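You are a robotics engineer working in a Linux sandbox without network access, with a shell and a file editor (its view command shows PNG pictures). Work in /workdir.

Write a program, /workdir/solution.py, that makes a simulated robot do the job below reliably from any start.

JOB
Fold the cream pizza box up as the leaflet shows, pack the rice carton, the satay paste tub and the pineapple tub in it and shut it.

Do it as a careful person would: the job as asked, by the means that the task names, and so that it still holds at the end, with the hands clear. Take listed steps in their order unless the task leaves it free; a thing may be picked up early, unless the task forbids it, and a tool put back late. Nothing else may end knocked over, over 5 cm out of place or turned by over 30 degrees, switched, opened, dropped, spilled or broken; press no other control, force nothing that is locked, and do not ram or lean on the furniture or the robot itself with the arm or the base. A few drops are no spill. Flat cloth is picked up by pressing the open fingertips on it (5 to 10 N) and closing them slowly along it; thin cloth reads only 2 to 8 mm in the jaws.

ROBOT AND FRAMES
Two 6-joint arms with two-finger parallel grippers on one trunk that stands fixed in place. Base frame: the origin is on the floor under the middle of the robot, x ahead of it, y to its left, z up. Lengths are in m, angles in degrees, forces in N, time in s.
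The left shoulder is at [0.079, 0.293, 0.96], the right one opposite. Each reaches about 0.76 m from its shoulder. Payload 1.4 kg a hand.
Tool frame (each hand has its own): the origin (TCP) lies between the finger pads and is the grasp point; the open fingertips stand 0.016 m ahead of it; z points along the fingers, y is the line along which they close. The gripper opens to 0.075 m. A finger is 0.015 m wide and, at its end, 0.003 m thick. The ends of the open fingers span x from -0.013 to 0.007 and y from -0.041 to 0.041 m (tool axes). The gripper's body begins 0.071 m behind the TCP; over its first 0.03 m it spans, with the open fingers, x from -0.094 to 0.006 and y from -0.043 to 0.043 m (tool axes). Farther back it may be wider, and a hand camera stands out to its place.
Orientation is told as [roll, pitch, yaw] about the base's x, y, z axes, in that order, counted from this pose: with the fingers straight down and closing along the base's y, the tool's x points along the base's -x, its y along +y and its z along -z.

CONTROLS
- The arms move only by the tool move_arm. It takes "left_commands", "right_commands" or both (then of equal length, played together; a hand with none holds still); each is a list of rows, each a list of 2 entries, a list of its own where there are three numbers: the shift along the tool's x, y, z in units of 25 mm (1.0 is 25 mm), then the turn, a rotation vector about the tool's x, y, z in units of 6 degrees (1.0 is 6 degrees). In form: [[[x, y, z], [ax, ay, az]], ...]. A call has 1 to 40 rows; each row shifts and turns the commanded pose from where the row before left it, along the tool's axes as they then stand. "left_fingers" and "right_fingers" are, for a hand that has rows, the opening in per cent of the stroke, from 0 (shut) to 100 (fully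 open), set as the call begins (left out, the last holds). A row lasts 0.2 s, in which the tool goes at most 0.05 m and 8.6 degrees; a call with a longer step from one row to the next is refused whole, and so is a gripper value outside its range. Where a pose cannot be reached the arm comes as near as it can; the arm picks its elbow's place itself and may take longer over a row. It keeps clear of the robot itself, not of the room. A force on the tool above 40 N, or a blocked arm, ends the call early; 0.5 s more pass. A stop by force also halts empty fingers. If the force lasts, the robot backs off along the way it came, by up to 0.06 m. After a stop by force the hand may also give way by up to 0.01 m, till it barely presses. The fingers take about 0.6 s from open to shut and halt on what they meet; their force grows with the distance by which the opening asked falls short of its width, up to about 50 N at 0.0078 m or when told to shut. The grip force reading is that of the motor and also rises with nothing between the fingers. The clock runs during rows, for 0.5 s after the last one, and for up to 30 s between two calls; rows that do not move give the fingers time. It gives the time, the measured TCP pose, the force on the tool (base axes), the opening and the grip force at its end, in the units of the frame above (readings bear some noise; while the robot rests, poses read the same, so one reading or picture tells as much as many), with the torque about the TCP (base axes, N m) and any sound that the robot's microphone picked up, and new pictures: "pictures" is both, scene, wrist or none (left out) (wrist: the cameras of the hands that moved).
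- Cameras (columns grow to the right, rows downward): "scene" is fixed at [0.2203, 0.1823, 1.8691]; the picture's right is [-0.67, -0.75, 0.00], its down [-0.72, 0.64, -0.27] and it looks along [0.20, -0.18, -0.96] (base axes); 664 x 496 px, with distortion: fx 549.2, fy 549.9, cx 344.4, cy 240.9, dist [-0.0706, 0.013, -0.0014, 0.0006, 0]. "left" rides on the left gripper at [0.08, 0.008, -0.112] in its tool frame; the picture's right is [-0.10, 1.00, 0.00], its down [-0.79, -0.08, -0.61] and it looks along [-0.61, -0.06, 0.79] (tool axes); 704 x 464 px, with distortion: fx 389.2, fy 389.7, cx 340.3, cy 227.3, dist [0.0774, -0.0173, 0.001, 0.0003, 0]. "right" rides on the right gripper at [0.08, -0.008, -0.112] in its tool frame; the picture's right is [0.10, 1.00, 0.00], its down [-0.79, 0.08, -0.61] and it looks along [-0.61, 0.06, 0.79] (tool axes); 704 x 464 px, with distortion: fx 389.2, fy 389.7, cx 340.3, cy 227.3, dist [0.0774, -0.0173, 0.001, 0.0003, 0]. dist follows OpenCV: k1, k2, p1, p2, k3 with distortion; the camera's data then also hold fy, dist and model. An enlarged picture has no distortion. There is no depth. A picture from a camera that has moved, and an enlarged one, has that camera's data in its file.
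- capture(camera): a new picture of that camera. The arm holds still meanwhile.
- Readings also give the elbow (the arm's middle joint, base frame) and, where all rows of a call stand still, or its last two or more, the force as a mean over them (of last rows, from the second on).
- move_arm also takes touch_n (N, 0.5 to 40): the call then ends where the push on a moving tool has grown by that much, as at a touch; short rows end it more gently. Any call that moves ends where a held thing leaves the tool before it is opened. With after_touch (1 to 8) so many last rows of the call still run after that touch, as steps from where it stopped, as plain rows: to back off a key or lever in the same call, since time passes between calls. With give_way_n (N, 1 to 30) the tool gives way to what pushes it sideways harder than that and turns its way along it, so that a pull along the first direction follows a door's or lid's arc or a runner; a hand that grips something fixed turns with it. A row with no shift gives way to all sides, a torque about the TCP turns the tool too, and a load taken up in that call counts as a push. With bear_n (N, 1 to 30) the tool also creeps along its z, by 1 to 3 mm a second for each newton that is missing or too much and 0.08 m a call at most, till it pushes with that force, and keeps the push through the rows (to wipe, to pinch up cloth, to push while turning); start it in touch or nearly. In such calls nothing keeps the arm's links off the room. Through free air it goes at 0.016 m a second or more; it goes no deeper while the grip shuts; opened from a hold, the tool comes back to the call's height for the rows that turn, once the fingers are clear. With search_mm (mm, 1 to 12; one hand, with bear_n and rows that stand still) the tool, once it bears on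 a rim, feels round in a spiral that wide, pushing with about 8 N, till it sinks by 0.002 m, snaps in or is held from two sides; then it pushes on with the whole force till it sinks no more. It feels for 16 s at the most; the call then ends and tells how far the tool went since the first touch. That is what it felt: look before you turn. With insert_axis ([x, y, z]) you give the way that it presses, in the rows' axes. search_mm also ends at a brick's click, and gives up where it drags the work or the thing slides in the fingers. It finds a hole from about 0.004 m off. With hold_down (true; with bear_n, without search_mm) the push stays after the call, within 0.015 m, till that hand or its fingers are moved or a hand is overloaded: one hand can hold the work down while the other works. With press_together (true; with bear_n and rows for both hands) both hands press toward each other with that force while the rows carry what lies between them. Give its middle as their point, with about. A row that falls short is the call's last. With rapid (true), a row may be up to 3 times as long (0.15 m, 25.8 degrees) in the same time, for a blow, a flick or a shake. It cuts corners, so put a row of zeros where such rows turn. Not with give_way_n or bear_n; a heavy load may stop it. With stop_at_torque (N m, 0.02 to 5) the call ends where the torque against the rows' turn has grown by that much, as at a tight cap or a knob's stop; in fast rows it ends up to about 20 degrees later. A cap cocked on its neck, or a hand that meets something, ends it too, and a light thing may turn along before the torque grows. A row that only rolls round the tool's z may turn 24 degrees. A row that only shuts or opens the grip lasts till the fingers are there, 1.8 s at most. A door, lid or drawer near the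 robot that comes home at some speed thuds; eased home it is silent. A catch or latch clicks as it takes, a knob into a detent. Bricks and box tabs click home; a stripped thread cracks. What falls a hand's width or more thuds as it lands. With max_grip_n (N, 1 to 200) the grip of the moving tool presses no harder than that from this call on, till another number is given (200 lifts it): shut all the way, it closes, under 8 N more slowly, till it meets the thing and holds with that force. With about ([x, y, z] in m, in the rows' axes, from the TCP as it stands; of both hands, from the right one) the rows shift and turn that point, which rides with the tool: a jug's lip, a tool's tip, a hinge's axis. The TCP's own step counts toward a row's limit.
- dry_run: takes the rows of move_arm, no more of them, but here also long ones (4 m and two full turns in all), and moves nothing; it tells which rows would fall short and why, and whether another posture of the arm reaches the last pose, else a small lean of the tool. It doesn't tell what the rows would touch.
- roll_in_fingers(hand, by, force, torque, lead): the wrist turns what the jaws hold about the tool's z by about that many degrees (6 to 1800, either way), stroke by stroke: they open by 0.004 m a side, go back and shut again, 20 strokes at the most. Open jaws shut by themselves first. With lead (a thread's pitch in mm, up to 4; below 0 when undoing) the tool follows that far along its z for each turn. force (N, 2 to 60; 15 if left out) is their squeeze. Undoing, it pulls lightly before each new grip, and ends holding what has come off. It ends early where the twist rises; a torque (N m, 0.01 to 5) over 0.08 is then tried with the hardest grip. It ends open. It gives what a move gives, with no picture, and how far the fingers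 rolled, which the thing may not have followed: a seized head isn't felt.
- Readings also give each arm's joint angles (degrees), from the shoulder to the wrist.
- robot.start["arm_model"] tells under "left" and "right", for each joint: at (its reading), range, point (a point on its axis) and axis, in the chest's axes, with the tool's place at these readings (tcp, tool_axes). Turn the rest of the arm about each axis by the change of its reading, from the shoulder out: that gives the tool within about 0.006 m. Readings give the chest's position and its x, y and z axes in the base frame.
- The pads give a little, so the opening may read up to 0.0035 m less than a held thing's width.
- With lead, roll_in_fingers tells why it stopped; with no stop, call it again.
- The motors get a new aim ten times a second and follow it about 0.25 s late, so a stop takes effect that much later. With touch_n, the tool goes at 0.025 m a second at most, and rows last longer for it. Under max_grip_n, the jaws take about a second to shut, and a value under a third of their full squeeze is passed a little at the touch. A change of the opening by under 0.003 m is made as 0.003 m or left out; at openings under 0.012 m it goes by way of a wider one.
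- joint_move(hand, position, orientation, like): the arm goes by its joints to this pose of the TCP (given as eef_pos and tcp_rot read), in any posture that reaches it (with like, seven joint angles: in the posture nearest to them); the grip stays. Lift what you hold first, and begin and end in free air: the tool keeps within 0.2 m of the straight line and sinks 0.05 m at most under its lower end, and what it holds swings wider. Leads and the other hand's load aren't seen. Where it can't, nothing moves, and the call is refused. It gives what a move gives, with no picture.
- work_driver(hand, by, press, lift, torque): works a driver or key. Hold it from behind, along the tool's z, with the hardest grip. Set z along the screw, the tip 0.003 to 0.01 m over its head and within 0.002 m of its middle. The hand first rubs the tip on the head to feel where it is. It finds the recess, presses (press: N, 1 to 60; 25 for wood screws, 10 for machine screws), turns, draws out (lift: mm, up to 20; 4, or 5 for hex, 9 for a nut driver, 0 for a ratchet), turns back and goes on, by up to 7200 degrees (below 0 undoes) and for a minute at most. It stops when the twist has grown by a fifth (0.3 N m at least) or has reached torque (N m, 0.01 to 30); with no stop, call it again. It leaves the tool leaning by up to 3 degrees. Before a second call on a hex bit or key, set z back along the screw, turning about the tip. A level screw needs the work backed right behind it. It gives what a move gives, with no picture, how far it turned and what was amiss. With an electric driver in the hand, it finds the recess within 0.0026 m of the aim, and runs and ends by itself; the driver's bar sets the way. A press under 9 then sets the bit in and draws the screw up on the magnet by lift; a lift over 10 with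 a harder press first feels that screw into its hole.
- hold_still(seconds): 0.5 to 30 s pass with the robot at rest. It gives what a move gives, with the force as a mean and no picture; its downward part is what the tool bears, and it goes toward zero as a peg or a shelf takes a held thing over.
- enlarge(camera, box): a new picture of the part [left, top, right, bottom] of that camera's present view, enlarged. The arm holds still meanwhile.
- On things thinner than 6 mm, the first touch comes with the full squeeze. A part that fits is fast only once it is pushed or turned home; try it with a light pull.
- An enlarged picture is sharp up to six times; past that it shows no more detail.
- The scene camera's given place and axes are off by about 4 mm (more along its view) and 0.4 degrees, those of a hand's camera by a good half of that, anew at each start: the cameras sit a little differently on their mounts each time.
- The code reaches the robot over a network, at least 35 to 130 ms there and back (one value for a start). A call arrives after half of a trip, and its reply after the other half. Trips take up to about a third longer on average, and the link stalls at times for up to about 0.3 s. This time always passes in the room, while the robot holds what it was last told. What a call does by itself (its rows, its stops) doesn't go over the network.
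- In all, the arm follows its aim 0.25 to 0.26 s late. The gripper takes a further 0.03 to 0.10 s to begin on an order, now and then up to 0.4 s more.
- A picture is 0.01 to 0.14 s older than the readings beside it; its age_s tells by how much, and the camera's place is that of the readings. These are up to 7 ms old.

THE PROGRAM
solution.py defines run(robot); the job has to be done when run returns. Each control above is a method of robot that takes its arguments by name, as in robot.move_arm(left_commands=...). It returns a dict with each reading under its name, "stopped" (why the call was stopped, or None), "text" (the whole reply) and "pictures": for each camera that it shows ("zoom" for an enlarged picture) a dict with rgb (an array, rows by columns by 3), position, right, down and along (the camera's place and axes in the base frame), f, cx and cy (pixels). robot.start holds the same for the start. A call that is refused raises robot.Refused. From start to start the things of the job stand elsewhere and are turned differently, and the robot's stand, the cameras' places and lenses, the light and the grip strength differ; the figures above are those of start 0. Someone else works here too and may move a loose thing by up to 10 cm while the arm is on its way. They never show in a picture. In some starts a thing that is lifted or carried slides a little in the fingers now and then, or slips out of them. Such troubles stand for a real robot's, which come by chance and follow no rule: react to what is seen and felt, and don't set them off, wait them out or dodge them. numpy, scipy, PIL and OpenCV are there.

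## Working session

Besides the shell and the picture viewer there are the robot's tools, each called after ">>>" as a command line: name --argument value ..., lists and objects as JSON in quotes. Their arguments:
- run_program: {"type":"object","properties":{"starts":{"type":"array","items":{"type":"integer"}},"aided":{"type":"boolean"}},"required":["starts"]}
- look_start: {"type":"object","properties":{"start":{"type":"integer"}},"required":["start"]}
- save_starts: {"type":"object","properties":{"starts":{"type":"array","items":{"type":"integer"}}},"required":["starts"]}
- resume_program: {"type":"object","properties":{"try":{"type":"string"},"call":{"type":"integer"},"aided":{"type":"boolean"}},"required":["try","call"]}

Start 0 reads:
t: 0.0
left_eef_pos: [0.3522, 0.1796, 0.9539]
left_tcp_rot: [-0.3, -0.2, 0.0]
left_ft_force: [0.0, 0.3, -0.7]
left_moment: [0.02, -0.01, 0.01]
left_finger_gap: 0.0749
left_grip_force: 0.1
left_joint angles: [19.6, 18.6, 0.0, 88.8, 72.3, 89.8, 19.6]
left_elbow: [0.158, 0.2649, 1.21]
right_eef_pos: [0.2656, -0.4571, 0.9895]
right_tcp_rot: [-0.5, 0.4, -0.1]
right_ft_force: [-0.9, 0.0, 0.3]
right_moment: [0.06, 0.0, 0.02]
right_finger_gap: 0.0749
right_grip_force: 0.0
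right_joint angles: [-31.8, 5.0, 0.0, 97.3, 77.8, 90.6, -31.8]
right_elbow: [0.096, -0.3229, 1.223]
chest position: [-0.0001, -0.0, 0.9599]
chest axes: [[1.0, -0.0004, 0.0], [0.0004, 1.0, 0.0], [0.0, 0.0, 1.0]]
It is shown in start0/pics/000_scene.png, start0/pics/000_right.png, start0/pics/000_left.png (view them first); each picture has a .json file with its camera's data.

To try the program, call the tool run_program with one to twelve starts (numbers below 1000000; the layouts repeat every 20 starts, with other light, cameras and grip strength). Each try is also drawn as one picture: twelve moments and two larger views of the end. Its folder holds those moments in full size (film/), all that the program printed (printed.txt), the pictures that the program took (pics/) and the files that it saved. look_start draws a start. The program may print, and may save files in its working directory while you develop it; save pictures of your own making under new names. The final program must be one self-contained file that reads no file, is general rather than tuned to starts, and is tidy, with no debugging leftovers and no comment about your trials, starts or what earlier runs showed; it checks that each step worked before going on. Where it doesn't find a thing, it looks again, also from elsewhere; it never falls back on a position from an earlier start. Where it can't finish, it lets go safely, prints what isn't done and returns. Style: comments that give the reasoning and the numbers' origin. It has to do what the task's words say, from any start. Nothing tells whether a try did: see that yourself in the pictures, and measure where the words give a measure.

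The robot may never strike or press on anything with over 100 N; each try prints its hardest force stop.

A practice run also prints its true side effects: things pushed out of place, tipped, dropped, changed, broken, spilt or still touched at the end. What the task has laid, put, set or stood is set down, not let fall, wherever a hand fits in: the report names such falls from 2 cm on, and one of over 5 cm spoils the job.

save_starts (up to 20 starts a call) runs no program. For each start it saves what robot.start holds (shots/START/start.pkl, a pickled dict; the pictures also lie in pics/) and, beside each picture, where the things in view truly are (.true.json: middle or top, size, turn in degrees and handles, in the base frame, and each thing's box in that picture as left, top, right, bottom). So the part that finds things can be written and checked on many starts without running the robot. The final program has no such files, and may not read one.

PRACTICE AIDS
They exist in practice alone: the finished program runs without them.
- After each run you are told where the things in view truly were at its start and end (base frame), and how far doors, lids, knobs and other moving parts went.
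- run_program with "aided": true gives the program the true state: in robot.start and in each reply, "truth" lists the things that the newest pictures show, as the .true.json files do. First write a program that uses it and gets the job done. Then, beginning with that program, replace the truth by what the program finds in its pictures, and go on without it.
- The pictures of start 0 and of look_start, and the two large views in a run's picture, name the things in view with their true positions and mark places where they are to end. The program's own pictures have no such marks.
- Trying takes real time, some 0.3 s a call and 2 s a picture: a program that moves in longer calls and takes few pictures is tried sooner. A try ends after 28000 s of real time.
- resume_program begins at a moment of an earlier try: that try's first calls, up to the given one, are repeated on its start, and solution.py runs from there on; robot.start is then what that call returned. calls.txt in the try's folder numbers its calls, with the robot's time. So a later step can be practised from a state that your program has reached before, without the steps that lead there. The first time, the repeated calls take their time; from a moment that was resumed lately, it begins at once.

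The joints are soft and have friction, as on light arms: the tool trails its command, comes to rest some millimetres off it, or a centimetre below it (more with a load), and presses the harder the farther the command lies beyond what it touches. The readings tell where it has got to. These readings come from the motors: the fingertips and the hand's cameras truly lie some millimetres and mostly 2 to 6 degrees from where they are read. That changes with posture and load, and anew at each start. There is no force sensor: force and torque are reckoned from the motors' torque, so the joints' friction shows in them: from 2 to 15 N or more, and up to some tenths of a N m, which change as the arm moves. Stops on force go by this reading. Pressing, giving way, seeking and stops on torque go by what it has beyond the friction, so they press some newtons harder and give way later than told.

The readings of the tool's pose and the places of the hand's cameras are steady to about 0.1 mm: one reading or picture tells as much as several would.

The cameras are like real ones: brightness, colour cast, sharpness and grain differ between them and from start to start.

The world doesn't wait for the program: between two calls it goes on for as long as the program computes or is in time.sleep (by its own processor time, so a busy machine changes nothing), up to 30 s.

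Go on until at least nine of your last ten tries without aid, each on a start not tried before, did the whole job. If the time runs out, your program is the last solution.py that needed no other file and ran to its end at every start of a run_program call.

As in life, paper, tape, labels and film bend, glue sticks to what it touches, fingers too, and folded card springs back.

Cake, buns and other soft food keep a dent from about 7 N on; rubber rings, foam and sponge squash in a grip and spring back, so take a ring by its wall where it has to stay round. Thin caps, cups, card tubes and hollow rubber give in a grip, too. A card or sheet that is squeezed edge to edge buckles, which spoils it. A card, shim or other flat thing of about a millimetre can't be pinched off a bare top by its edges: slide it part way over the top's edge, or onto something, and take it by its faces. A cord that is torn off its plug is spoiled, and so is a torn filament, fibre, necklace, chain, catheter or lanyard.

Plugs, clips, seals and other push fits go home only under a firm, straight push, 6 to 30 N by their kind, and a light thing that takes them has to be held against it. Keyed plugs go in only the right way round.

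```bash
cd /workdir; ls -laR . | head -50; cat start0/pics/*.json; nproc; free -g; python3 -c "import cv2, scipy, numpy; print(cv2.__version__, scipy.__version__, numpy.__version__)"; pip list 2>/dev/null
```

```text
.:
total 16
drwxr-xr-x  4 agent agent 4096 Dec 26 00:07 .
drwxr-xr-x 22 root  root  4096 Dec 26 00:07 ..
drwxr-xr-x  2 agent agent 4096 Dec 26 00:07 pics
drwxr-xr-x  3 agent agent 4096 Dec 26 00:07 start0

./pics:
total 8
drwxr-xr-x 2 agent agent 4096 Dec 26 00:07 .
drwxr-xr-x 4 agent agent 4096 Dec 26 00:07 ..

./start0:
total 12
drwxr-xr-x 3 agent agent 4096 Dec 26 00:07 .
drwxr-xr-x 4 agent agent 4096 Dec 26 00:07 ..
drwxr-xr-x 2 agent agent 4096 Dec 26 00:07 pics

./start0/pics:
total 1216
drwxr-xr-x 2 agent agent   4096 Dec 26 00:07 .
drwxr-xr-x 3 agent agent   4096 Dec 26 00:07 ..
-rw-r--r-- 1 agent agent    276 Jan  1  1970 000_left.json
-rw-r--r-- 1 agent agent 388809 Jan  1  1970 000_left.png
-rw-r--r-- 1 agent agent    275 Jan  1  1970 000_right.json
-rw-r--r-- 1 agent agent 370826 Jan  1  1970 000_right.png
-rw-r--r-- 1 agent agent    277 Jan  1  1970 000_scene.json
-rw-r--r-- 1 agent agent 462207 Jan  1  1970 000_scene.png
{"position": [0.2726, 0.1881, 1.0647], "right": [0.0967, 0.9953, -0.0048], "down": [0.7848, -0.0733, 0.6153], "along": [0.6121, -0.0632, -0.7883], "f": 389.2, "cx": 340.3, "cy": 227.3, "fy": 389.7, "dist": [0.0774, -0.0173, 0.001, 0.0003, 0], "model": "radial", "age_s": 0.05}{"position": [0.1873, -0.4634, 1.1017], "right": [-0.0962, 0.9953, -0.0089], "down": [0.7908, 0.0818, 0.6065], "along": [0.6044, 0.0513, -0.795], "f": 389.2, "cx": 340.3, "cy": 227.3, "fy": 389.7, "dist": [0.0774, -0.0173, 0.001, 0.0003, 0], "model": "radial", "age_s": 0.04}{"position": [0.2203, 0.1823, 1.8691], "right": [-0.6665, -0.7455, 0.0], "down": [-0.7178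, 0.6418, -0.2698], "along": [0.2011, -0.1798, -0.9629], "f": 549.2, "cx": 344.4, "cy": 240.9, "fy": 549.9, "dist": [-0.0706, 0.013, -0.0014, 0.0006, 0], "model": "radial", "age_s": 0.102}2
               total        used        free      shared  buff/cache   available
Mem:               3           0           3           0           0           3
Swap:              0           0           0
4.12.0 1.16.1 2.3.5
```

View /workdir/start0/pics/000_scene.png

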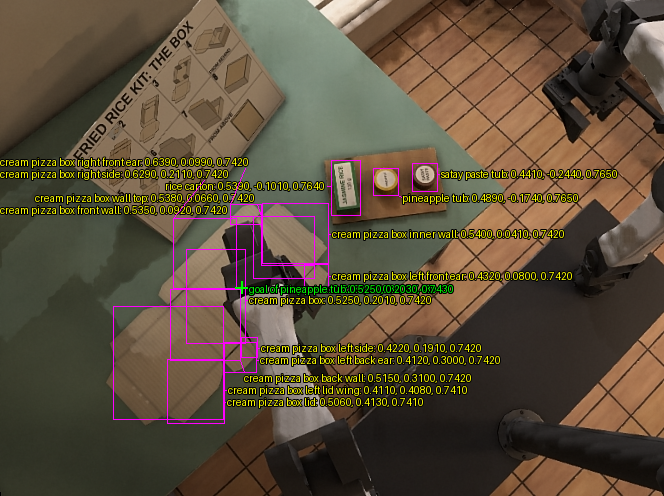

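View /workdir/start0/pics/000_right.png

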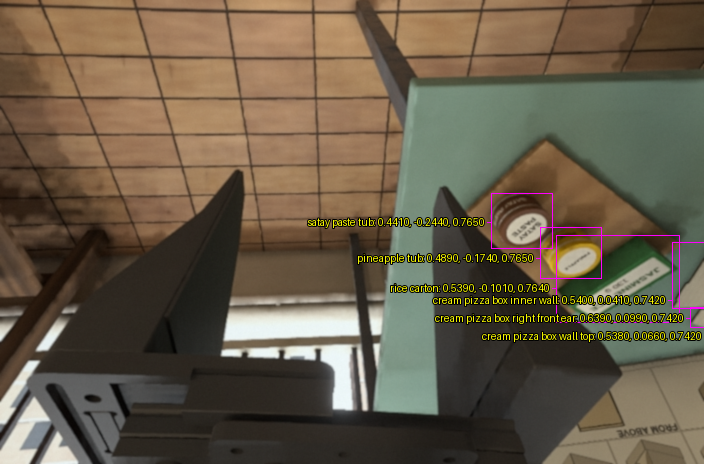

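View /workdir/start0/pics/000_left.png

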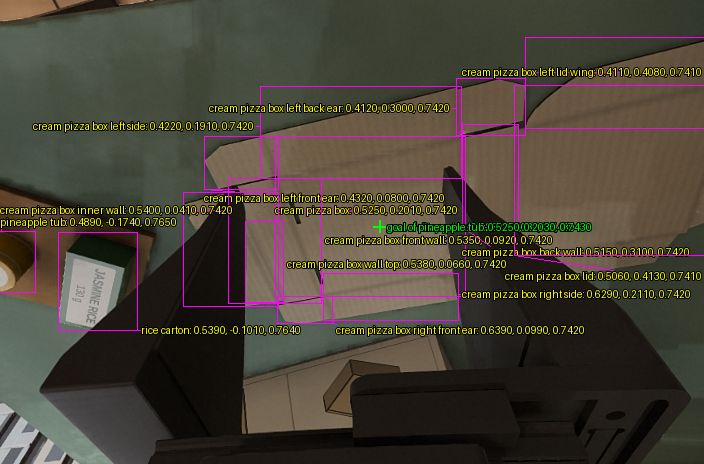

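>>> save_starts --starts '[0,1,2,3,4,5,6,7,8,9,10,11,12,13,14,15,16,17,18,19]'

```text
shots/0: start.pkl, pics/000_scene.true.json, pics/000_right.true.json, pics/000_left.true.json
shots/1: start.pkl, pics/000_scene.true.json, pics/000_right.true.json, pics/000_left.true.json
shots/2: start.pkl, pics/000_scene.true.json, pics/000_right.true.json, pics/000_left.true.json
shots/3: start.pkl, pics/000_scene.true.json, pics/000_right.true.json, pics/000_left.true.json
shots/4: start.pkl, pics/000_scene.true.json, pics/000_right.true.json, pics/000_left.true.json
shots/5: start.pkl, pics/000_scene.true.json, pics/000_right.true.json, pics/000_left.true.json
shots/6: start.pkl, pics/000_scene.true.json, pics/000_right.true.json, pics/000_left.true.json
shots/7: start.pkl, pics/000_scene.true.json, pics/000_right.true.json, pics/000_left.true.json
shots/8: start.pkl, pics/000_scene.true.json, pics/000_right.true.json, pics/000_left.true.json
shots/9: start.pkl, pics/000_scene.true.json, pics/000_right.true.json, pics/000_left.true.json
shots/10: start.pkl, pics/000_scene.true.json, pics/000_right.true.json, pics/000_left.true.json
shots/11: start.pkl, pics/000_scene.true.json, pics/000_right.true.json, pics/000_left.true.json
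shots/12: start.pkl, pics/000_scene.true.json, pics/000_right.true.json, pics/000_left.true.json
shots/13: start.pkl, pics/000_scene.true.json, pics/000_right.true.json, pics/000_left.true.json
shots/14: start.pkl, pics/000_scene.true.json, pics/000_right.true.json, pics/000_left.true.json
shots/15: start.pkl, pics/000_scene.true.json, pics/000_right.true.json, pics/000_left.true.json
shots/16: start.pkl, pics/000_scene.true.json, pics/000_right.true.json, pics/000_left.true.json
shots/17: start.pkl, pics/000_scene.true.json, pics/000_right.true.json, pics/000_left.true.json
shots/18: start.pkl, pics/000_scene.true.json, pics/000_right.true.json, pics/000_left.true.json
shots/19: start.pkl, pics/000_scene.true.json, pics/000_right.true.json, pics/000_left.true.json
```

```bash
cd /workdir; ls shots/0 shots/0/pics; python3 -c "
import json
for n in ['scene']:
    d=json.load(open(f'shots/0/pics/000_{n}.true.json'))
    print(json.dumps(d)[:6000])
import pickle
s=pickle.load(open('shots/0/start.pkl','rb'))
for k,v in s.items():
    if k!='pictures': print(k,':',v)
for k,v in s['pictures'].items():
    print(k,{a:(b if a!='rgb' else b.shape) for a,b in v.items()})
"
python3 -c "
import cv2, numpy as np, pickle
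ims=[pickle.load(open(f'shots/{i}/start.pkl','rb'))['pictures']['scene']['rgb'][...,::-1].copy() for i in range(20)]
for i,im in enumerate(ims): cv2.putText(im,str(i),(10,30),0,1,(0,0,255),2)
import os; os.makedirs('v',exist_ok=True)
for k in range(0,20,6):
    g=(ims[k:k+6]+[ims[0]*0]*6)[:6]
    cv2.imwrite(f'v/m{k}.png',np.vstack([np.hstack(g[:3]),np.hstack(g[3:])]))
"
```

```text
shots/0:
pics
start.pkl

shots/0/pics:
000_left.json
000_left.png
000_left.true.json
000_right.json
000_right.png
000_right.true.json
000_scene.json
000_scene.png
000_scene.true.json
{"time_s": 0.0, "things": [{"name": "cream pizza box", "centre": [0.525, 0.201, 0.742], "size": [0.163, 0.173, 0.003], "yaw": 5.0, "tilt": 0, "foot_top_z": [0.74, 0.743], "box": [186, 249, 245, 343]}, {"name": "rice carton", "centre": [0.539, -0.101, 0.764], "size": [0.11, 0.05, 0.03], "yaw": -34.0, "tilt": 0, "foot_top_z": [0.749, 0.779], "box": [331, 160, 360, 215]}, {"name": "cream pizza box inside", "top": [0.525, 0.203, 0.743], "size": [0.136, 0.136], "yaw": 5.0}, {"name": "satay paste tub", "centre": [0.441, -0.244, 0.765], "size": [0.052, 0.052, 0.033], "yaw": -34.0, "tilt": 0, "foot_top_z": [0.749, 0.782], "box": [412, 163, 437, 191]}, {"name": "pineapple tub", "centre": [0.489, -0.174, 0.765], "size": [0.052, 0.052, 0.033], "yaw": -34.0, "tilt": 0, "foot_top_z": [0.749, 0.782], "box": [373, 168, 398, 195]}, {"name": "cream pizza box left side", "centre": [0.422, 0.191, 0.742], "moves": "turns", "axis": [-0.09, 1.0, 0.0], "pivot": [0.444, 0.193, 0.742], "now": -0.0, "shut_open": [90.0, 0.0], "box": [241, 337, 257, 357]}, {"name": "cream pizza box left front ear", "centre": [0.432, 0.08, 0.742], "handles": [[0.443, 0.059, 0.742]], "moves": "turns", "axis": [-1.0, -0.09, 0.0], "pivot": [0.429, 0.108, 0.742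], "now": 0.0, "shut_open": [90.0, 0.0], "box": [304, 264, 328, 293]}, {"name": "cream pizza box left back ear", "centre": [0.412, 0.3, 0.742], "handles": [[0.419, 0.319, 0.742]], "moves": "turns", "axis": [1.0, 0.09, 0.0], "pivot": [0.413, 0.274, 0.742], "now": -0.0, "shut_open": [90.0, 0.0], "box": [224, 342, 256, 372]}, {"name": "cream pizza box front wall", "centre": [0.535, 0.092, 0.742], "moves": "turns", "axis": [-1.0, -0.09, 0.0], "pivot": [0.533, 0.115, 0.742], "now": -0.0, "shut_open": [90.0, 0.0], "box": [253, 216, 314, 278]}, {"name": "cream pizza box back wall", "centre": [0.515, 0.31, 0.742], "moves": "turns", "axis": [1.0, 0.09, 0.0], "pivot": [0.517, 0.287, 0.742], "now": -0.0, "shut_open": [90.0, 0.0], "box": [170, 289, 240, 360]}, {"name": "cream pizza box wall top", "centre": [0.538, 0.066, 0.742], "moves": "turns", "axis": [-1.0, -0.09, 0.0], "pivot": [0.537, 0.07, 0.742], "now": 0.0, "shut_open": [90.0, 0.0], "box": [261, 216, 314, 265]}, {"name": "cream pizza box left lid wing", "centre": [0.411, 0.408, 0.741], "handles": [[0.399, 0.417, 0.741]], "moves": "turns", "axis": [-0.09, 1.0, 0.0], "pivot": [0.429, 0.406, 0.741], "now": 0.0, "shut_open": [90.0, 0.0], "box": [167, 359, 224, 423]}, {"name": "cream pizza box inner wall", "centre": [0.54, 0.041, 0.742], "handles": [[0.541, 0.027, 0.741]], "moves": "turns", "axis": [-1.0, -0.09, 0.0], "pivot": [0.538, 0.063, 0.742], "now": 0.0, "shut_open": [90.0, 0.0], "box": [262, 203, 328, 263]}, {"name": "cream pizza box lid", "centre": [0.506, 0.413, 0.741], "moves": "turns", "axis": [1.0, 0.09, 0.0], "pivot": [0.513, 0.332, 0.741], "now": 0.0, "shut_open": [90.0, 0.0], "box": [113, 306, 223, 419]}, {"name": "cream pizza box right side", "centre": [0.629, 0.211, 0.742], "moves": "turns", "axis": [0.09, -1.0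, 0.0], "pivot": [0.606, 0.209, 0.742], "now": -0.0, "shut_open": [90.0, 0.0], "box": [173, 218, 236, 288]}, {"name": "cream pizza box right front ear", "centre": [0.639, 0.099, 0.742], "handles": [[0.637, 0.077, 0.742]], "moves": "turns", "axis": [-1.0, -0.09, 0.0], "pivot": [0.637, 0.128, 0.742], "now": 0.0, "shut_open": [90.0, 0.0], "box": [230, 204, 261, 224]}]}
stopped : None
text : t: 0.0
left_eef_pos: [0.3522, 0.1796, 0.9539]
left_tcp_rot: [-0.3, -0.2, 0.0]
left_ft_force: [0.0, 0.3, -0.7]
left_moment: [0.02, -0.01, 0.01]
left_finger_gap: 0.0749
left_grip_force: 0.1
left_joint angles: [19.6, 18.6, 0.0, 88.8, 72.3, 89.8, 19.6]
left_elbow: [0.158, 0.2649, 1.21]
right_eef_pos: [0.2656, -0.4571, 0.9895]
right_tcp_rot: [-0.5, 0.4, -0.1]
right_ft_force: [-0.9, 0.0, 0.3]
right_moment: [0.06, 0.0, 0.02]
right_finger_gap: 0.0749
right_grip_force: 0.0
right_joint angles: [-31.8, 5.0, 0.0, 97.3, 77.8, 90.6, -31.8]
right_elbow: [0.096, -0.3229, 1.223]
chest position: [-0.0001, -0.0, 0.9599]
chest axes: [[1.0, -0.0004, 0.0], [0.0004, 1.0, 0.0], [0.0, 0.0, 1.0]]
t : 0.0
left_eef_pos : [0.3522, 0.1796, 0.9539]
left_tcp_rot : [-0.3, -0.2, 0.0]
left_ft_force : [0.0, 0.3, -0.7]
left_moment : [0.02, -0.01, 0.01]
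left_finger_gap : 0.0749
left_grip_force : 0.1
left_joint angles : [19.6, 18.6, 0.0, 88.8, 72.3, 89.8, 19.6]
left_elbow : [0.158, 0.2649, 1.21]
right_eef_pos : [0.2656, -0.4571, 0.9895]
right_tcp_rot : [-0.5, 0.4, -0.1]
right_ft_force : [-0.9, 0.0, 0.3]
right_moment : [0.06, 0.0, 0.02]
right_finger_gap : 0.0749
right_grip_force : 0.0
right_joint angles : [-31.8, 5.0, 0.0, 97.3, 77.8, 90.6, -31.8]
right_elbow : [0.096, -0.3229, 1.223]
chest position : [-0.0001, -0.0, 0.9599]
chest axes : [[1.0, -0.0004, 0.0], [0.0004, 1.0, 0.0], [0.0, 0.0, 1.0]]
arm_model : {'left': {'at': [19.55, 18.6, 0.0, 88.82, 72.3, 89.81, 19.62], 'range': [[-148.0, 173.0], [-88.0, 118.0], [0.0, 0.0], [2.0, 175.0], [-88.0, 88.0], [2.0, 178.0], [-118.0, 118.0]], 'point': [[0.06, 0.3, -0.0409], [0.0788, 0.2933, 0.0], [0.0788, 0.2933, 0.0], [0.1582, 0.2651, 0.2502], [0.3954, 0.1808, 0.2341], [0.433, 0.1675, 0.1603], [0.3959, 0.1806, 0.1248]], 'axis': [[0.0, 0.0, -1.0], [0.3347, 0.9423, 0.0], [0.0, 0.0, 0.0], [0.3347, 0.9423, 0.0], [0.3347, 0.9423, 0.0], [0.9423, -0.3347, 0.005], [-0.0036, 0.0048, 1.0]], 'slides': [False, False, False, False, False, False, False], 'tcp': [0.3524, 0.1799, -0.0063], 'tool_axes': [[-1.0, -0.0012, -0.0036], [-0.0011, 1.0, -0.0048], [0.0036, -0.0048, -1.0]]}, 'right': {'at': [-31.81, 4.99, 0.0, 97.29, 77.75, 90.64, -31.76], 'range': [[-148.0, 173.0], [-88.0, 118.0], [0.0, 0.0], [2.0, 175.0], [-88.0, 88.0], [2.0, 178.0], [-118.0, 118.0]], 'point': [[0.06, -0.3, -0.0409], [0.077, -0.3105, 0.0], [0.077, -0.3105, 0.0], [0.0965, -0.3226, 0.263], [0.3108, -0.4555, 0.2695], [0.3443, -0.4763, 0.1955], [0.3105, -0.4559, 0.1602]], 'axis': [[0.0, 0.0, 1.0], [0.5271, 0.8498, 0.0], [0.0, 0.0, 0.0], [0.5271, 0.8498, 0.0], [0.5271, 0.8498, 0.0], [-0.8498, 0.5271, 0.0006], [-0.0064, -0.0092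, -0.9999]], 'slides': [False, False, False, False, False, False, False], 'tcp': [0.2657, -0.457, 0.0295], 'tool_axes': [[-1.0, 0.0009, 0.0064], [0.0008, 1.0, -0.0092], [-0.0064, -0.0092, -0.9999]]}}
scene {'position': array([0.2203, 0.1823, 1.8691]), 'right': array([-0.6665, -0.7455,  0.    ]), 'down': array([-0.7178,  0.6418, -0.2698]), 'along': array([ 0.2011, -0.1798, -0.9629]), 'f': 549.2, 'cx': 344.4, 'cy': 240.9, 'fy': 549.9, 'dist': array([-0.0706,  0.013 , -0.0014,  0.0006,  0.    ]), 'model': 'radial', 'age_s': 0.102, 'rgb': (496, 664, 3)}
right {'position': array([ 0.1873, -0.4634,  1.1017]), 'right': array([-0.0962,  0.9953, -0.0089]), 'down': array([0.7908, 0.0818, 0.6065]), 'along': array([ 0.6044,  0.0513, -0.795 ]), 'f': 389.2, 'cx': 340.3, 'cy': 227.3, 'fy': 389.7, 'dist': array([ 0.0774, -0.0173,  0.001 ,  0.0003,  0.    ]), 'model': 'radial', 'age_s': 0.04, 'rgb': (464, 704, 3)}
left {'position': array([0.2726, 0.1881, 1.0647]), 'right': array([ 0.0967,  0.9953, -0.0048]), 'down': array([ 0.7848, -0.0733,  0.6153]), 'along': array([ 0.6121, -0.0632, -0.7883]), 'f': 389.2, 'cx': 340.3, 'cy': 227.3, 'fy': 389.7, 'dist': array([ 0.0774, -0.0173,  0.001 ,  0.0003,  0.    ]), 'model': 'radial', 'age_s': 0.05, 'rgb': (464, 704, 3)}
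```

View /workdir/v/m0.png

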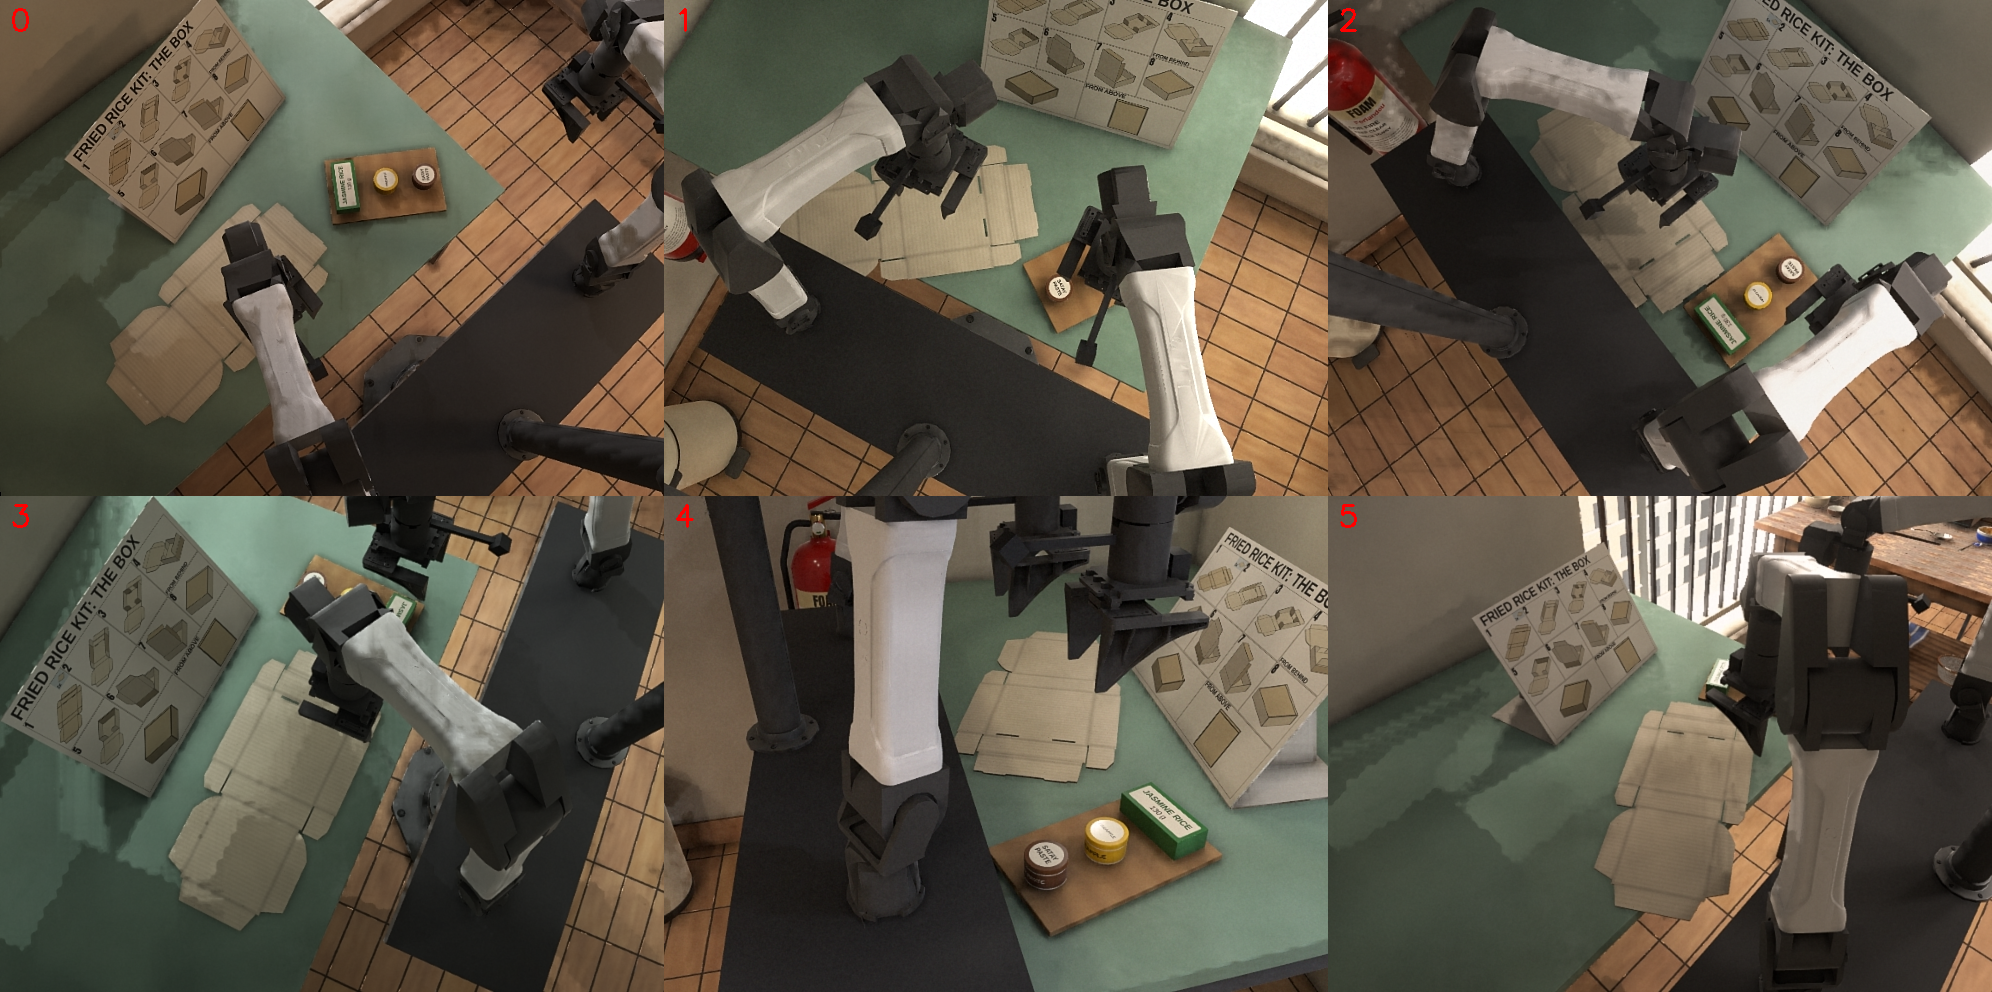

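View /workdir/v/m6.png

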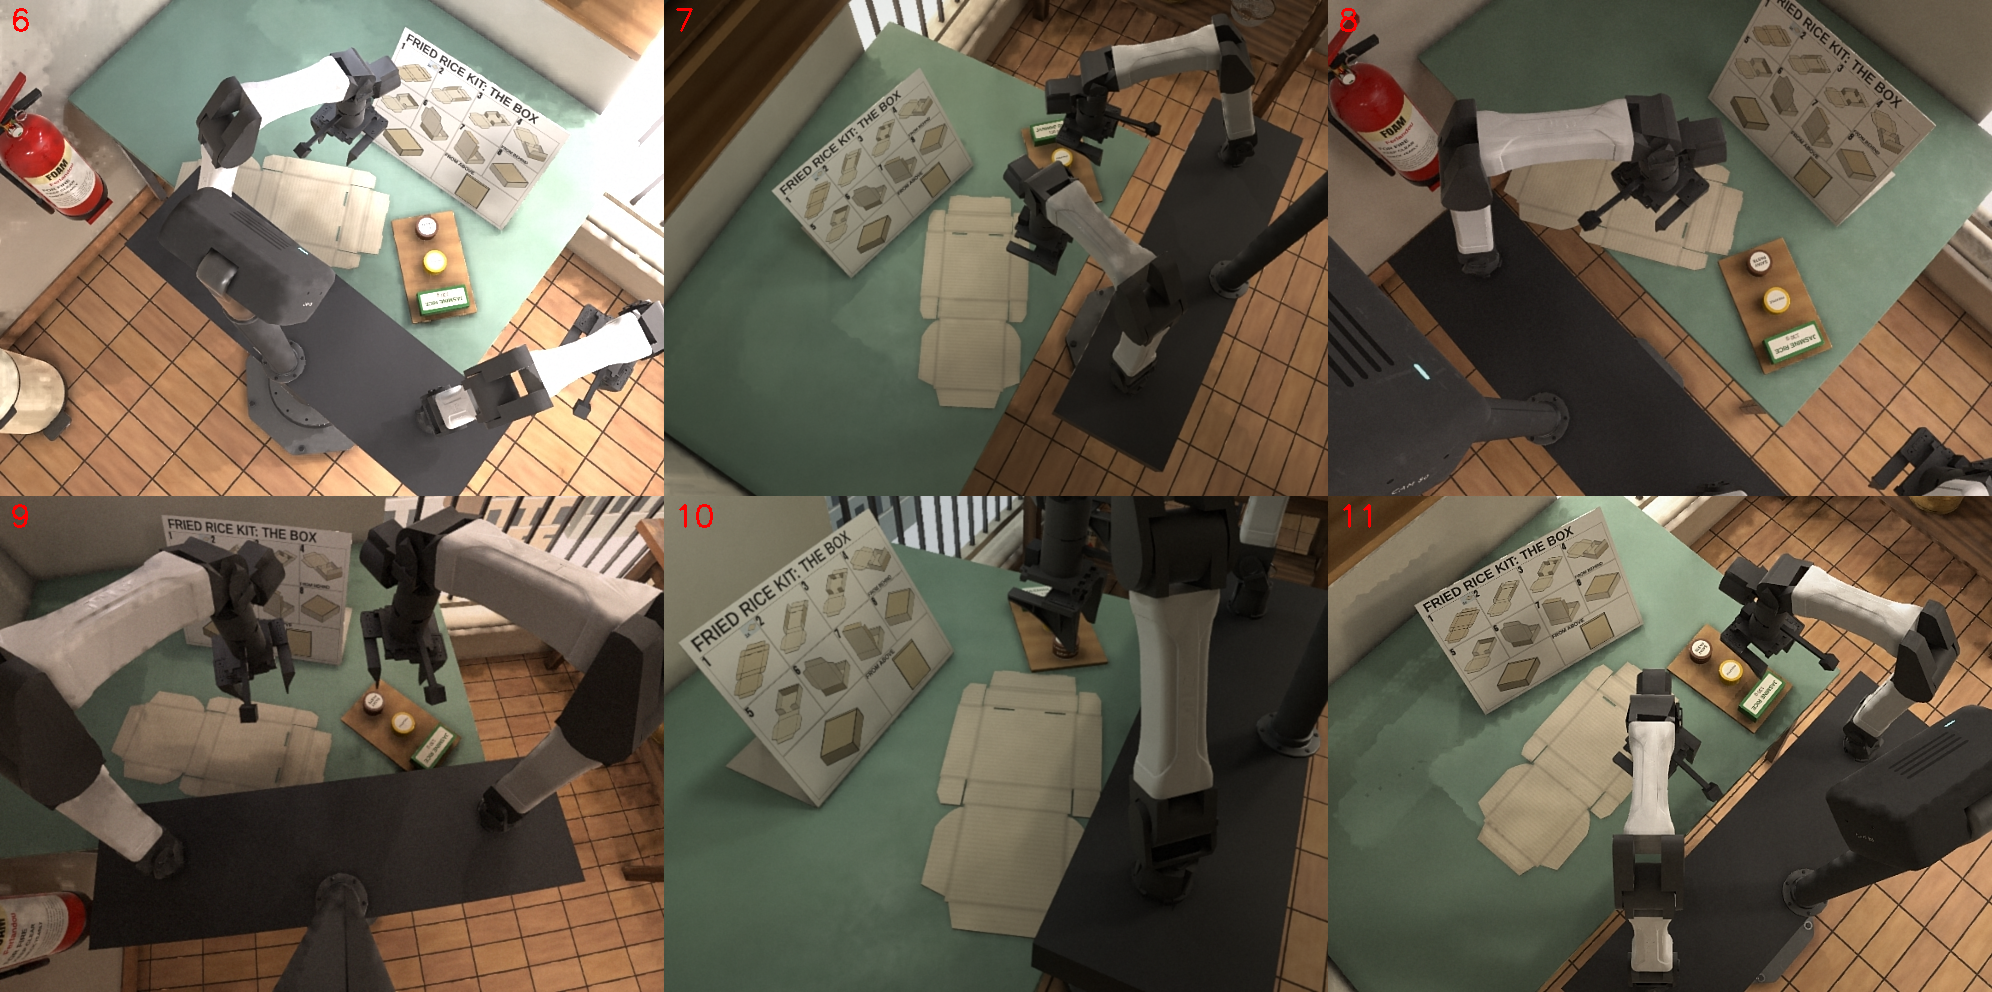

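View /workdir/v/m12.png

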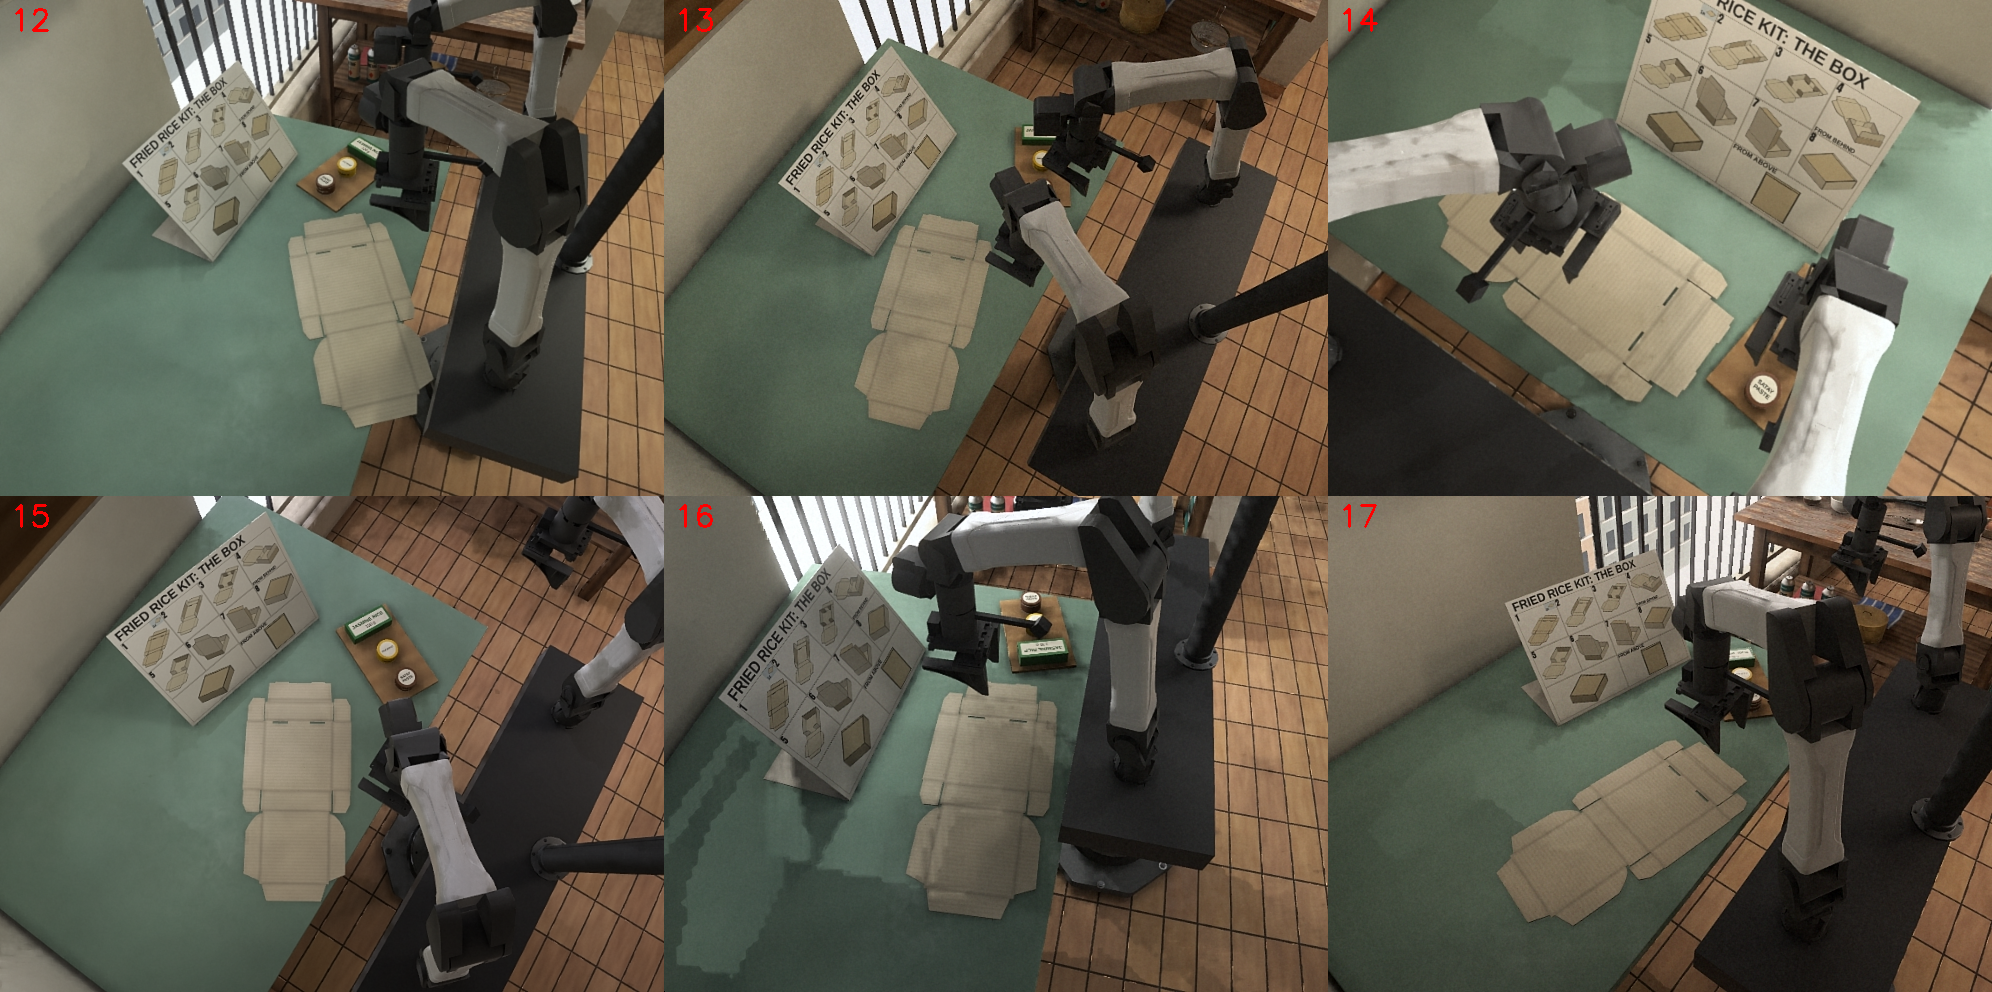

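```bash
cd /workdir; python3 -c "
import json,pickle
for i in range(20):
    T={}
    for n in ['scene','left','right']:
        for t in json.load(open(f'shots/{i}/pics/000_{n}.true.json'))['things']: T[t['name']]=t
    s=pickle.load(open(f'shots/{i}/start.pkl','rb'))
    print(i, s['left_eef_pos'], s['right_eef_pos'], s['chest position'], s['pictures']['scene']['position'])
    for k,t in T.items():
        if 'size' in t and 'centre' in t: print('    ',k,t['centre'],t['size'],t['yaw'])
"
```

```text
0 [0.3522, 0.1796, 0.9539] [0.2656, -0.4571, 0.9895] [-0.0001, -0.0, 0.9599] [0.2203 0.1823 1.8691]
     cream pizza box [0.525, 0.201, 0.742] [0.163, 0.173, 0.003] 5.0
     rice carton [0.539, -0.101, 0.764] [0.11, 0.05, 0.03] -34.0
     satay paste tub [0.441, -0.244, 0.765] [0.052, 0.052, 0.033] -34.0
     pineapple tub [0.489, -0.174, 0.765] [0.052, 0.052, 0.033] -34.0
1 [0.2995, 0.1516, 1.0191] [0.3017, -0.1362, 1.0034] [0.0, -0.0, 0.96] [ 0.1779 -0.0461  1.7786]
     cream pizza box [0.347, 0.187, 0.742] [0.163, 0.173, 0.003] 35.0
     rice carton [0.445, -0.191, 0.764] [0.11, 0.05, 0.03] -127.0
     satay paste tub [0.308, -0.086, 0.765] [0.052, 0.052, 0.033] -127.0
     pineapple tub [0.375, -0.138, 0.765] [0.052, 0.052, 0.033] -127.0
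     rice kit board [0.375, -0.138, 0.744] [0.15, 0.25, 0.009] -127.0
2 [0.2743, -0.0047, 0.9533] [0.3332, -0.3273, 0.9525] [0.0, 0.0, 0.96] [ 0.137  -0.243   1.7069]
     cream pizza box [0.286, 0.045, 0.742] [0.163, 0.173, 0.003] -3.0
     rice carton [0.276, -0.221, 0.764] [0.11, 0.05, 0.03] 89.0
     satay paste tub [0.449, -0.224, 0.765] [0.052, 0.052, 0.033] 89.0
     pineapple tub [0.364, -0.222, 0.765] [0.052, 0.052, 0.033] 89.0
     rice kit board [0.364, -0.222, 0.744] [0.15, 0.25, 0.009] 89.0
3 [0.3051, 0.1368, 0.9738] [0.3171, -0.1109, 0.9525] [-0.0003, -0.0001, 0.9599] [0.2387 0.3858 1.7402]
     cream pizza box [0.443, 0.187, 0.742] [0.163, 0.173, 0.003] -1.0
     rice carton [0.367, -0.111, 0.764] [0.11, 0.05, 0.03] 86.0
     satay paste tub [0.54, -0.123, 0.765] [0.052, 0.052, 0.033] 86.0
     pineapple tub [0.455, -0.117, 0.765] [0.052, 0.052, 0.033] 86.0
     rice kit board [0.455, -0.117, 0.744] [0.15, 0.25, 0.009] 86.0
4 [0.2614, 0.0744, 0.9887] [0.2875, -0.1695, 1.0037] [-0.0002, 0.0001, 0.96] [ 0.0685 -0.7151  1.2902]
     cream pizza box [0.346, 0.159, 0.742] [0.163, 0.173, 0.003] -25.0
     rice carton [0.408, -0.165, 0.764] [0.11, 0.05, 0.03] -75.0
     satay paste tub [0.241, -0.21, 0.765] [0.052, 0.052, 0.033] -75.0
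     pineapple tub [0.323, -0.188, 0.765] [0.052, 0.052, 0.033] -75.0
     rice kit board [0.323, -0.188, 0.744] [0.15, 0.25, 0.009] -75.0
5 [0.2719, 0.0376, 0.9528] [0.2933, -0.2648, 0.9524] [-0.0, 0.0, 0.9599] [0.0369 0.5296 1.4405]
     cream pizza box [0.455, 0.017, 0.742] [0.163, 0.173, 0.003] 31.0
     rice carton [0.569, -0.232, 0.764] [0.11, 0.05, 0.03] -66.0
     satay paste tub [0.411, -0.302, 0.765] [0.052, 0.052, 0.033] -66.0
     pineapple tub [0.488, -0.268, 0.765] [0.052, 0.052, 0.033] -66.0
     rice kit board [0.488, -0.268, 0.744] [0.15, 0.25, 0.009] -66.0
6 [0.3491, 0.188, 0.9535] [0.2688, -0.4506, 1.0037] [-0.0001, -0.0001, 0.9602] [-0.0953 -0.1938  2.1699]
     cream pizza box [0.266, 0.206, 0.742] [0.163, 0.173, 0.003] 28.0
     rice carton [0.287, -0.173, 0.764] [0.11, 0.05, 0.03] 139.0
     satay paste tub [0.399, -0.042, 0.765] [0.052, 0.052, 0.033] 139.0
     pineapple tub [0.344, -0.106, 0.765] [0.052, 0.052, 0.033] 139.0
     pizza box leaflet [0.605, 0.032, 0.873] [0.42, 0.193, 0.265] -88.0
7 [0.2897, 0.1691, 0.9888] [0.3228, -0.0986, 0.9523] [-0.0002, 0.0, 0.9602] [0.1968 0.5659 2.0647]
     cream pizza box [0.481, 0.209, 0.742] [0.163, 0.173, 0.003] 27.0
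     rice carton [0.487, -0.199, 0.764] [0.11, 0.05, 0.03] -138.0
     satay paste tub [0.371, -0.071, 0.765] [0.052, 0.052, 0.033] -138.0
     pineapple tub [0.428, -0.134, 0.765] [0.052, 0.052, 0.033] -138.0
     rice kit board [0.428, -0.134, 0.744] [0.15, 0.25, 0.009] -138.0
8 [0.312, 0.1181, 0.9921] [0.2569, -0.4673, 1.0059] [-0.0, 0.0002, 0.9602] [ 0.1238 -0.1607  1.8411]
     cream pizza box [0.403, 0.192, 0.742] [0.163, 0.173, 0.003] 30.0
     rice carton [0.385, -0.222, 0.764] [0.11, 0.05, 0.03] 156.0
     satay paste tub [0.456, -0.064, 0.765] [0.052, 0.052, 0.033] 156.0
     pineapple tub [0.421, -0.142, 0.765] [0.052, 0.052, 0.033] 156.0
9 [0.3162, 0.1042, 0.9555] [0.2977, -0.1509, 0.974] [0.0001, 0.0, 0.96] [ 0.0096 -0.0069  1.4788]
     cream pizza box [0.286, 0.176, 0.742] [0.163, 0.173, 0.003] -17.0
     rice carton [0.231, -0.244, 0.764] [0.11, 0.05, 0.03] 132.0
     satay paste tub [0.359, -0.127, 0.765] [0.052, 0.052, 0.033] 132.0
     pineapple tub [0.296, -0.184, 0.765] [0.052, 0.052, 0.033] 132.0
     rice kit board [0.296, -0.184, 0.744] [0.15, 0.25, 0.009] 132.0
     pizza box leaflet [0.642, 0.109, 0.873] [0.42, 0.193, 0.265] -107.0
10 [0.2737, 0.0175, 0.953] [0.2914, -0.2659, 0.9523] [-0.0, -0.0001, 0.9602] [0.0671 0.6752 1.4477]
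     cream pizza box [0.329, 0.077, 0.742] [0.163, 0.173, 0.003] 18.0
     rice carton [0.454, -0.315, 0.764] [0.11, 0.05, 0.03] -145.0
     satay paste tub [0.355, -0.173, 0.765] [0.052, 0.052, 0.033] -145.0
     pineapple tub [0.404, -0.243, 0.765] [0.052, 0.052, 0.033] -145.0
     rice kit board [0.404, -0.243, 0.744] [0.15, 0.25, 0.009] -145.0
11 [0.2733, 0.022, 0.954] [0.286, -0.267, 0.976] [0.0, 0.0001, 0.9601] [0.0621 0.2558 2.0772]
     cream pizza box [0.484, 0.032, 0.742] [0.163, 0.173, 0.003] 5.0
     rice carton [0.291, -0.282, 0.764] [0.11, 0.05, 0.03] 95.0
     satay paste tub [0.464, -0.268, 0.765] [0.052, 0.052, 0.033] 95.0
     pineapple tub [0.379, -0.275, 0.765] [0.052, 0.052, 0.033] 95.0
     rice kit board [0.379, -0.275, 0.744] [0.15, 0.25, 0.009] 95.0
12 [0.2573, 0.0911, 1.0076] [0.3268, -0.2223, 0.9526] [0.0, 0.0001, 0.9601] [0.2297 0.6407 1.6024]
     cream pizza box [0.405, 0.131, 0.742] [0.163, 0.173, 0.003] 32.0
     rice carton [0.486, -0.267, 0.764] [0.11, 0.05, 0.03] 157.0
     satay paste tub [0.552, -0.108, 0.765] [0.052, 0.052, 0.033] 157.0
     pineapple tub [0.52, -0.186, 0.765] [0.052, 0.052, 0.033] 157.0
     rice kit board [0.52, -0.186, 0.744] [0.15, 0.25, 0.009] 157.0
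13 [0.3223, 0.0916, 0.9536] [0.3119, -0.1202, 0.9809] [0.0002, -0.0001, 0.9598] [0.2494 0.3556 1.7825]
     cream pizza box [0.555, 0.2, 0.742] [0.163, 0.173, 0.003] 17.0
     rice carton [0.518, -0.31, 0.764] [0.11, 0.05, 0.03] -151.0
     satay paste tub [0.435, -0.159, 0.765] [0.052, 0.052, 0.033] -151.0
     pineapple tub [0.476, -0.233, 0.765] [0.052, 0.052, 0.033] -151.0
     rice kit board [0.476, -0.233, 0.744] [0.15, 0.25, 0.009] -151.0
14 [0.3259, 0.0799, 0.9525] [0.3666, -0.2504, 0.9526] [-0.0, 0.0001, 0.96] [ 0.1932 -0.192   1.7185]
     cream pizza box [0.385, 0.036, 0.742] [0.163, 0.173, 0.003] -4.0
     rice carton [0.541, -0.269, 0.764] [0.11, 0.05, 0.03] -99.0
     satay paste tub [0.37, -0.243, 0.765] [0.052, 0.052, 0.033] -99.0
     pineapple tub [0.454, -0.256, 0.765] [0.052, 0.052, 0.033] -99.0
     rice kit board [0.454, -0.256, 0.744] [0.15, 0.25, 0.009] -99.0
15 [0.269, 0.0466, 0.953] [0.2317, -0.4954, 1.0236] [-0.0001, 0.0, 0.9601] [0.3171 0.2267 1.8366]
     cream pizza box [0.535, 0.075, 0.742] [0.163, 0.173, 0.003] 31.0
     rice carton [0.565, -0.296, 0.764] [0.11, 0.05, 0.03] -117.0
     satay paste tub [0.411, -0.217, 0.765] [0.052, 0.052, 0.033] -117.0
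     pineapple tub [0.487, -0.256, 0.765] [0.052, 0.052, 0.033] -117.0
16 [0.3283, 0.2215, 0.9527] [0.2528, -0.102, 1.021] [-0.0001, -0.0, 0.96] [0.1694 0.772  1.5744]
     cream pizza box [0.326, 0.243, 0.742] [0.163, 0.173, 0.003] 6.0
     rice carton [0.275, -0.032, 0.764] [0.11, 0.05, 0.03] 20.0
     satay paste tub [0.334, -0.195, 0.765] [0.052, 0.052, 0.033] 20.0
     pineapple tub [0.305, -0.115, 0.765] [0.052, 0.052, 0.033] 20.0
     rice kit board [0.305, -0.115, 0.744] [0.15, 0.25, 0.009] 20.0
17 [0.3108, 0.1208, 0.9538] [0.318, -0.5399, 0.9538] [-0.0001, -0.0001, 0.9601] [0.0257 0.6744 1.5559]
     cream pizza box [0.419, 0.192, 0.742] [0.163, 0.173, 0.003] -14.0
     rice carton [0.546, -0.292, 0.764] [0.11, 0.05, 0.03] -133.0
     satay paste tub [0.419, -0.174, 0.765] [0.052, 0.052, 0.033] -133.0
     pineapple tub [0.482, -0.232, 0.765] [0.052, 0.052, 0.033] -133.0
18 [0.3607, 0.1619, 0.9535] [0.2777, -0.4401, 0.9518] [0.0001, 0.0, 0.96] [ 0.0424 -0.4051  1.6776]
     cream pizza box [0.477, 0.255, 0.742] [0.163, 0.173, 0.003] 19.0
     rice carton [0.597, 0.013, 0.764] [0.11, 0.05, 0.03] -14.0
     satay paste tub [0.556, -0.155, 0.765] [0.052, 0.052, 0.033] -14.0
     pineapple tub [0.576, -0.072, 0.765] [0.052, 0.052, 0.033] -14.0
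19 [0.2965, 0.1546, 0.9832] [0.3236, -0.0796, 0.9534] [-0.0001, 0.0001, 0.9602] [0.2156 0.5292 1.7592]
     cream pizza box [0.381, 0.211, 0.742] [0.163, 0.173, 0.003] -9.0
     rice carton [0.206, -0.149, 0.764] [0.11, 0.05, 0.03] 79.0
     satay paste tub [0.376, -0.18, 0.765] [0.052, 0.052, 0.033] 79.0
     pineapple tub [0.293, -0.165, 0.765] [0.052, 0.052, 0.033] 79.0
     rice kit board [0.293, -0.165, 0.744] [0.15, 0.25, 0.009] 79.0
```

```bash
cd /workdir; cat > solution.py <<'E'
import numpy as np, cv2
def run(robot):
    for i,b in enumerate([[280,0,600,240],[280,10,440,130],[360,20,520,140],[440,50,600,170],[280,60,440,180],[350,80,510,200],[420,110,580,230],[230,210,420,410]]):
        r=robot.enlarge(camera='scene',box=b)
        print(r['text'])
        print({k:(v if k!='rgb' else v.shape) for k,v in r['pictures']['zoom'].items()})
        cv2.imwrite(f'z{i}.png',r['pictures']['zoom']['rgb'][...,::-1])
    print([m for m in dir(robot)])
E
```

```text
(no output)
```

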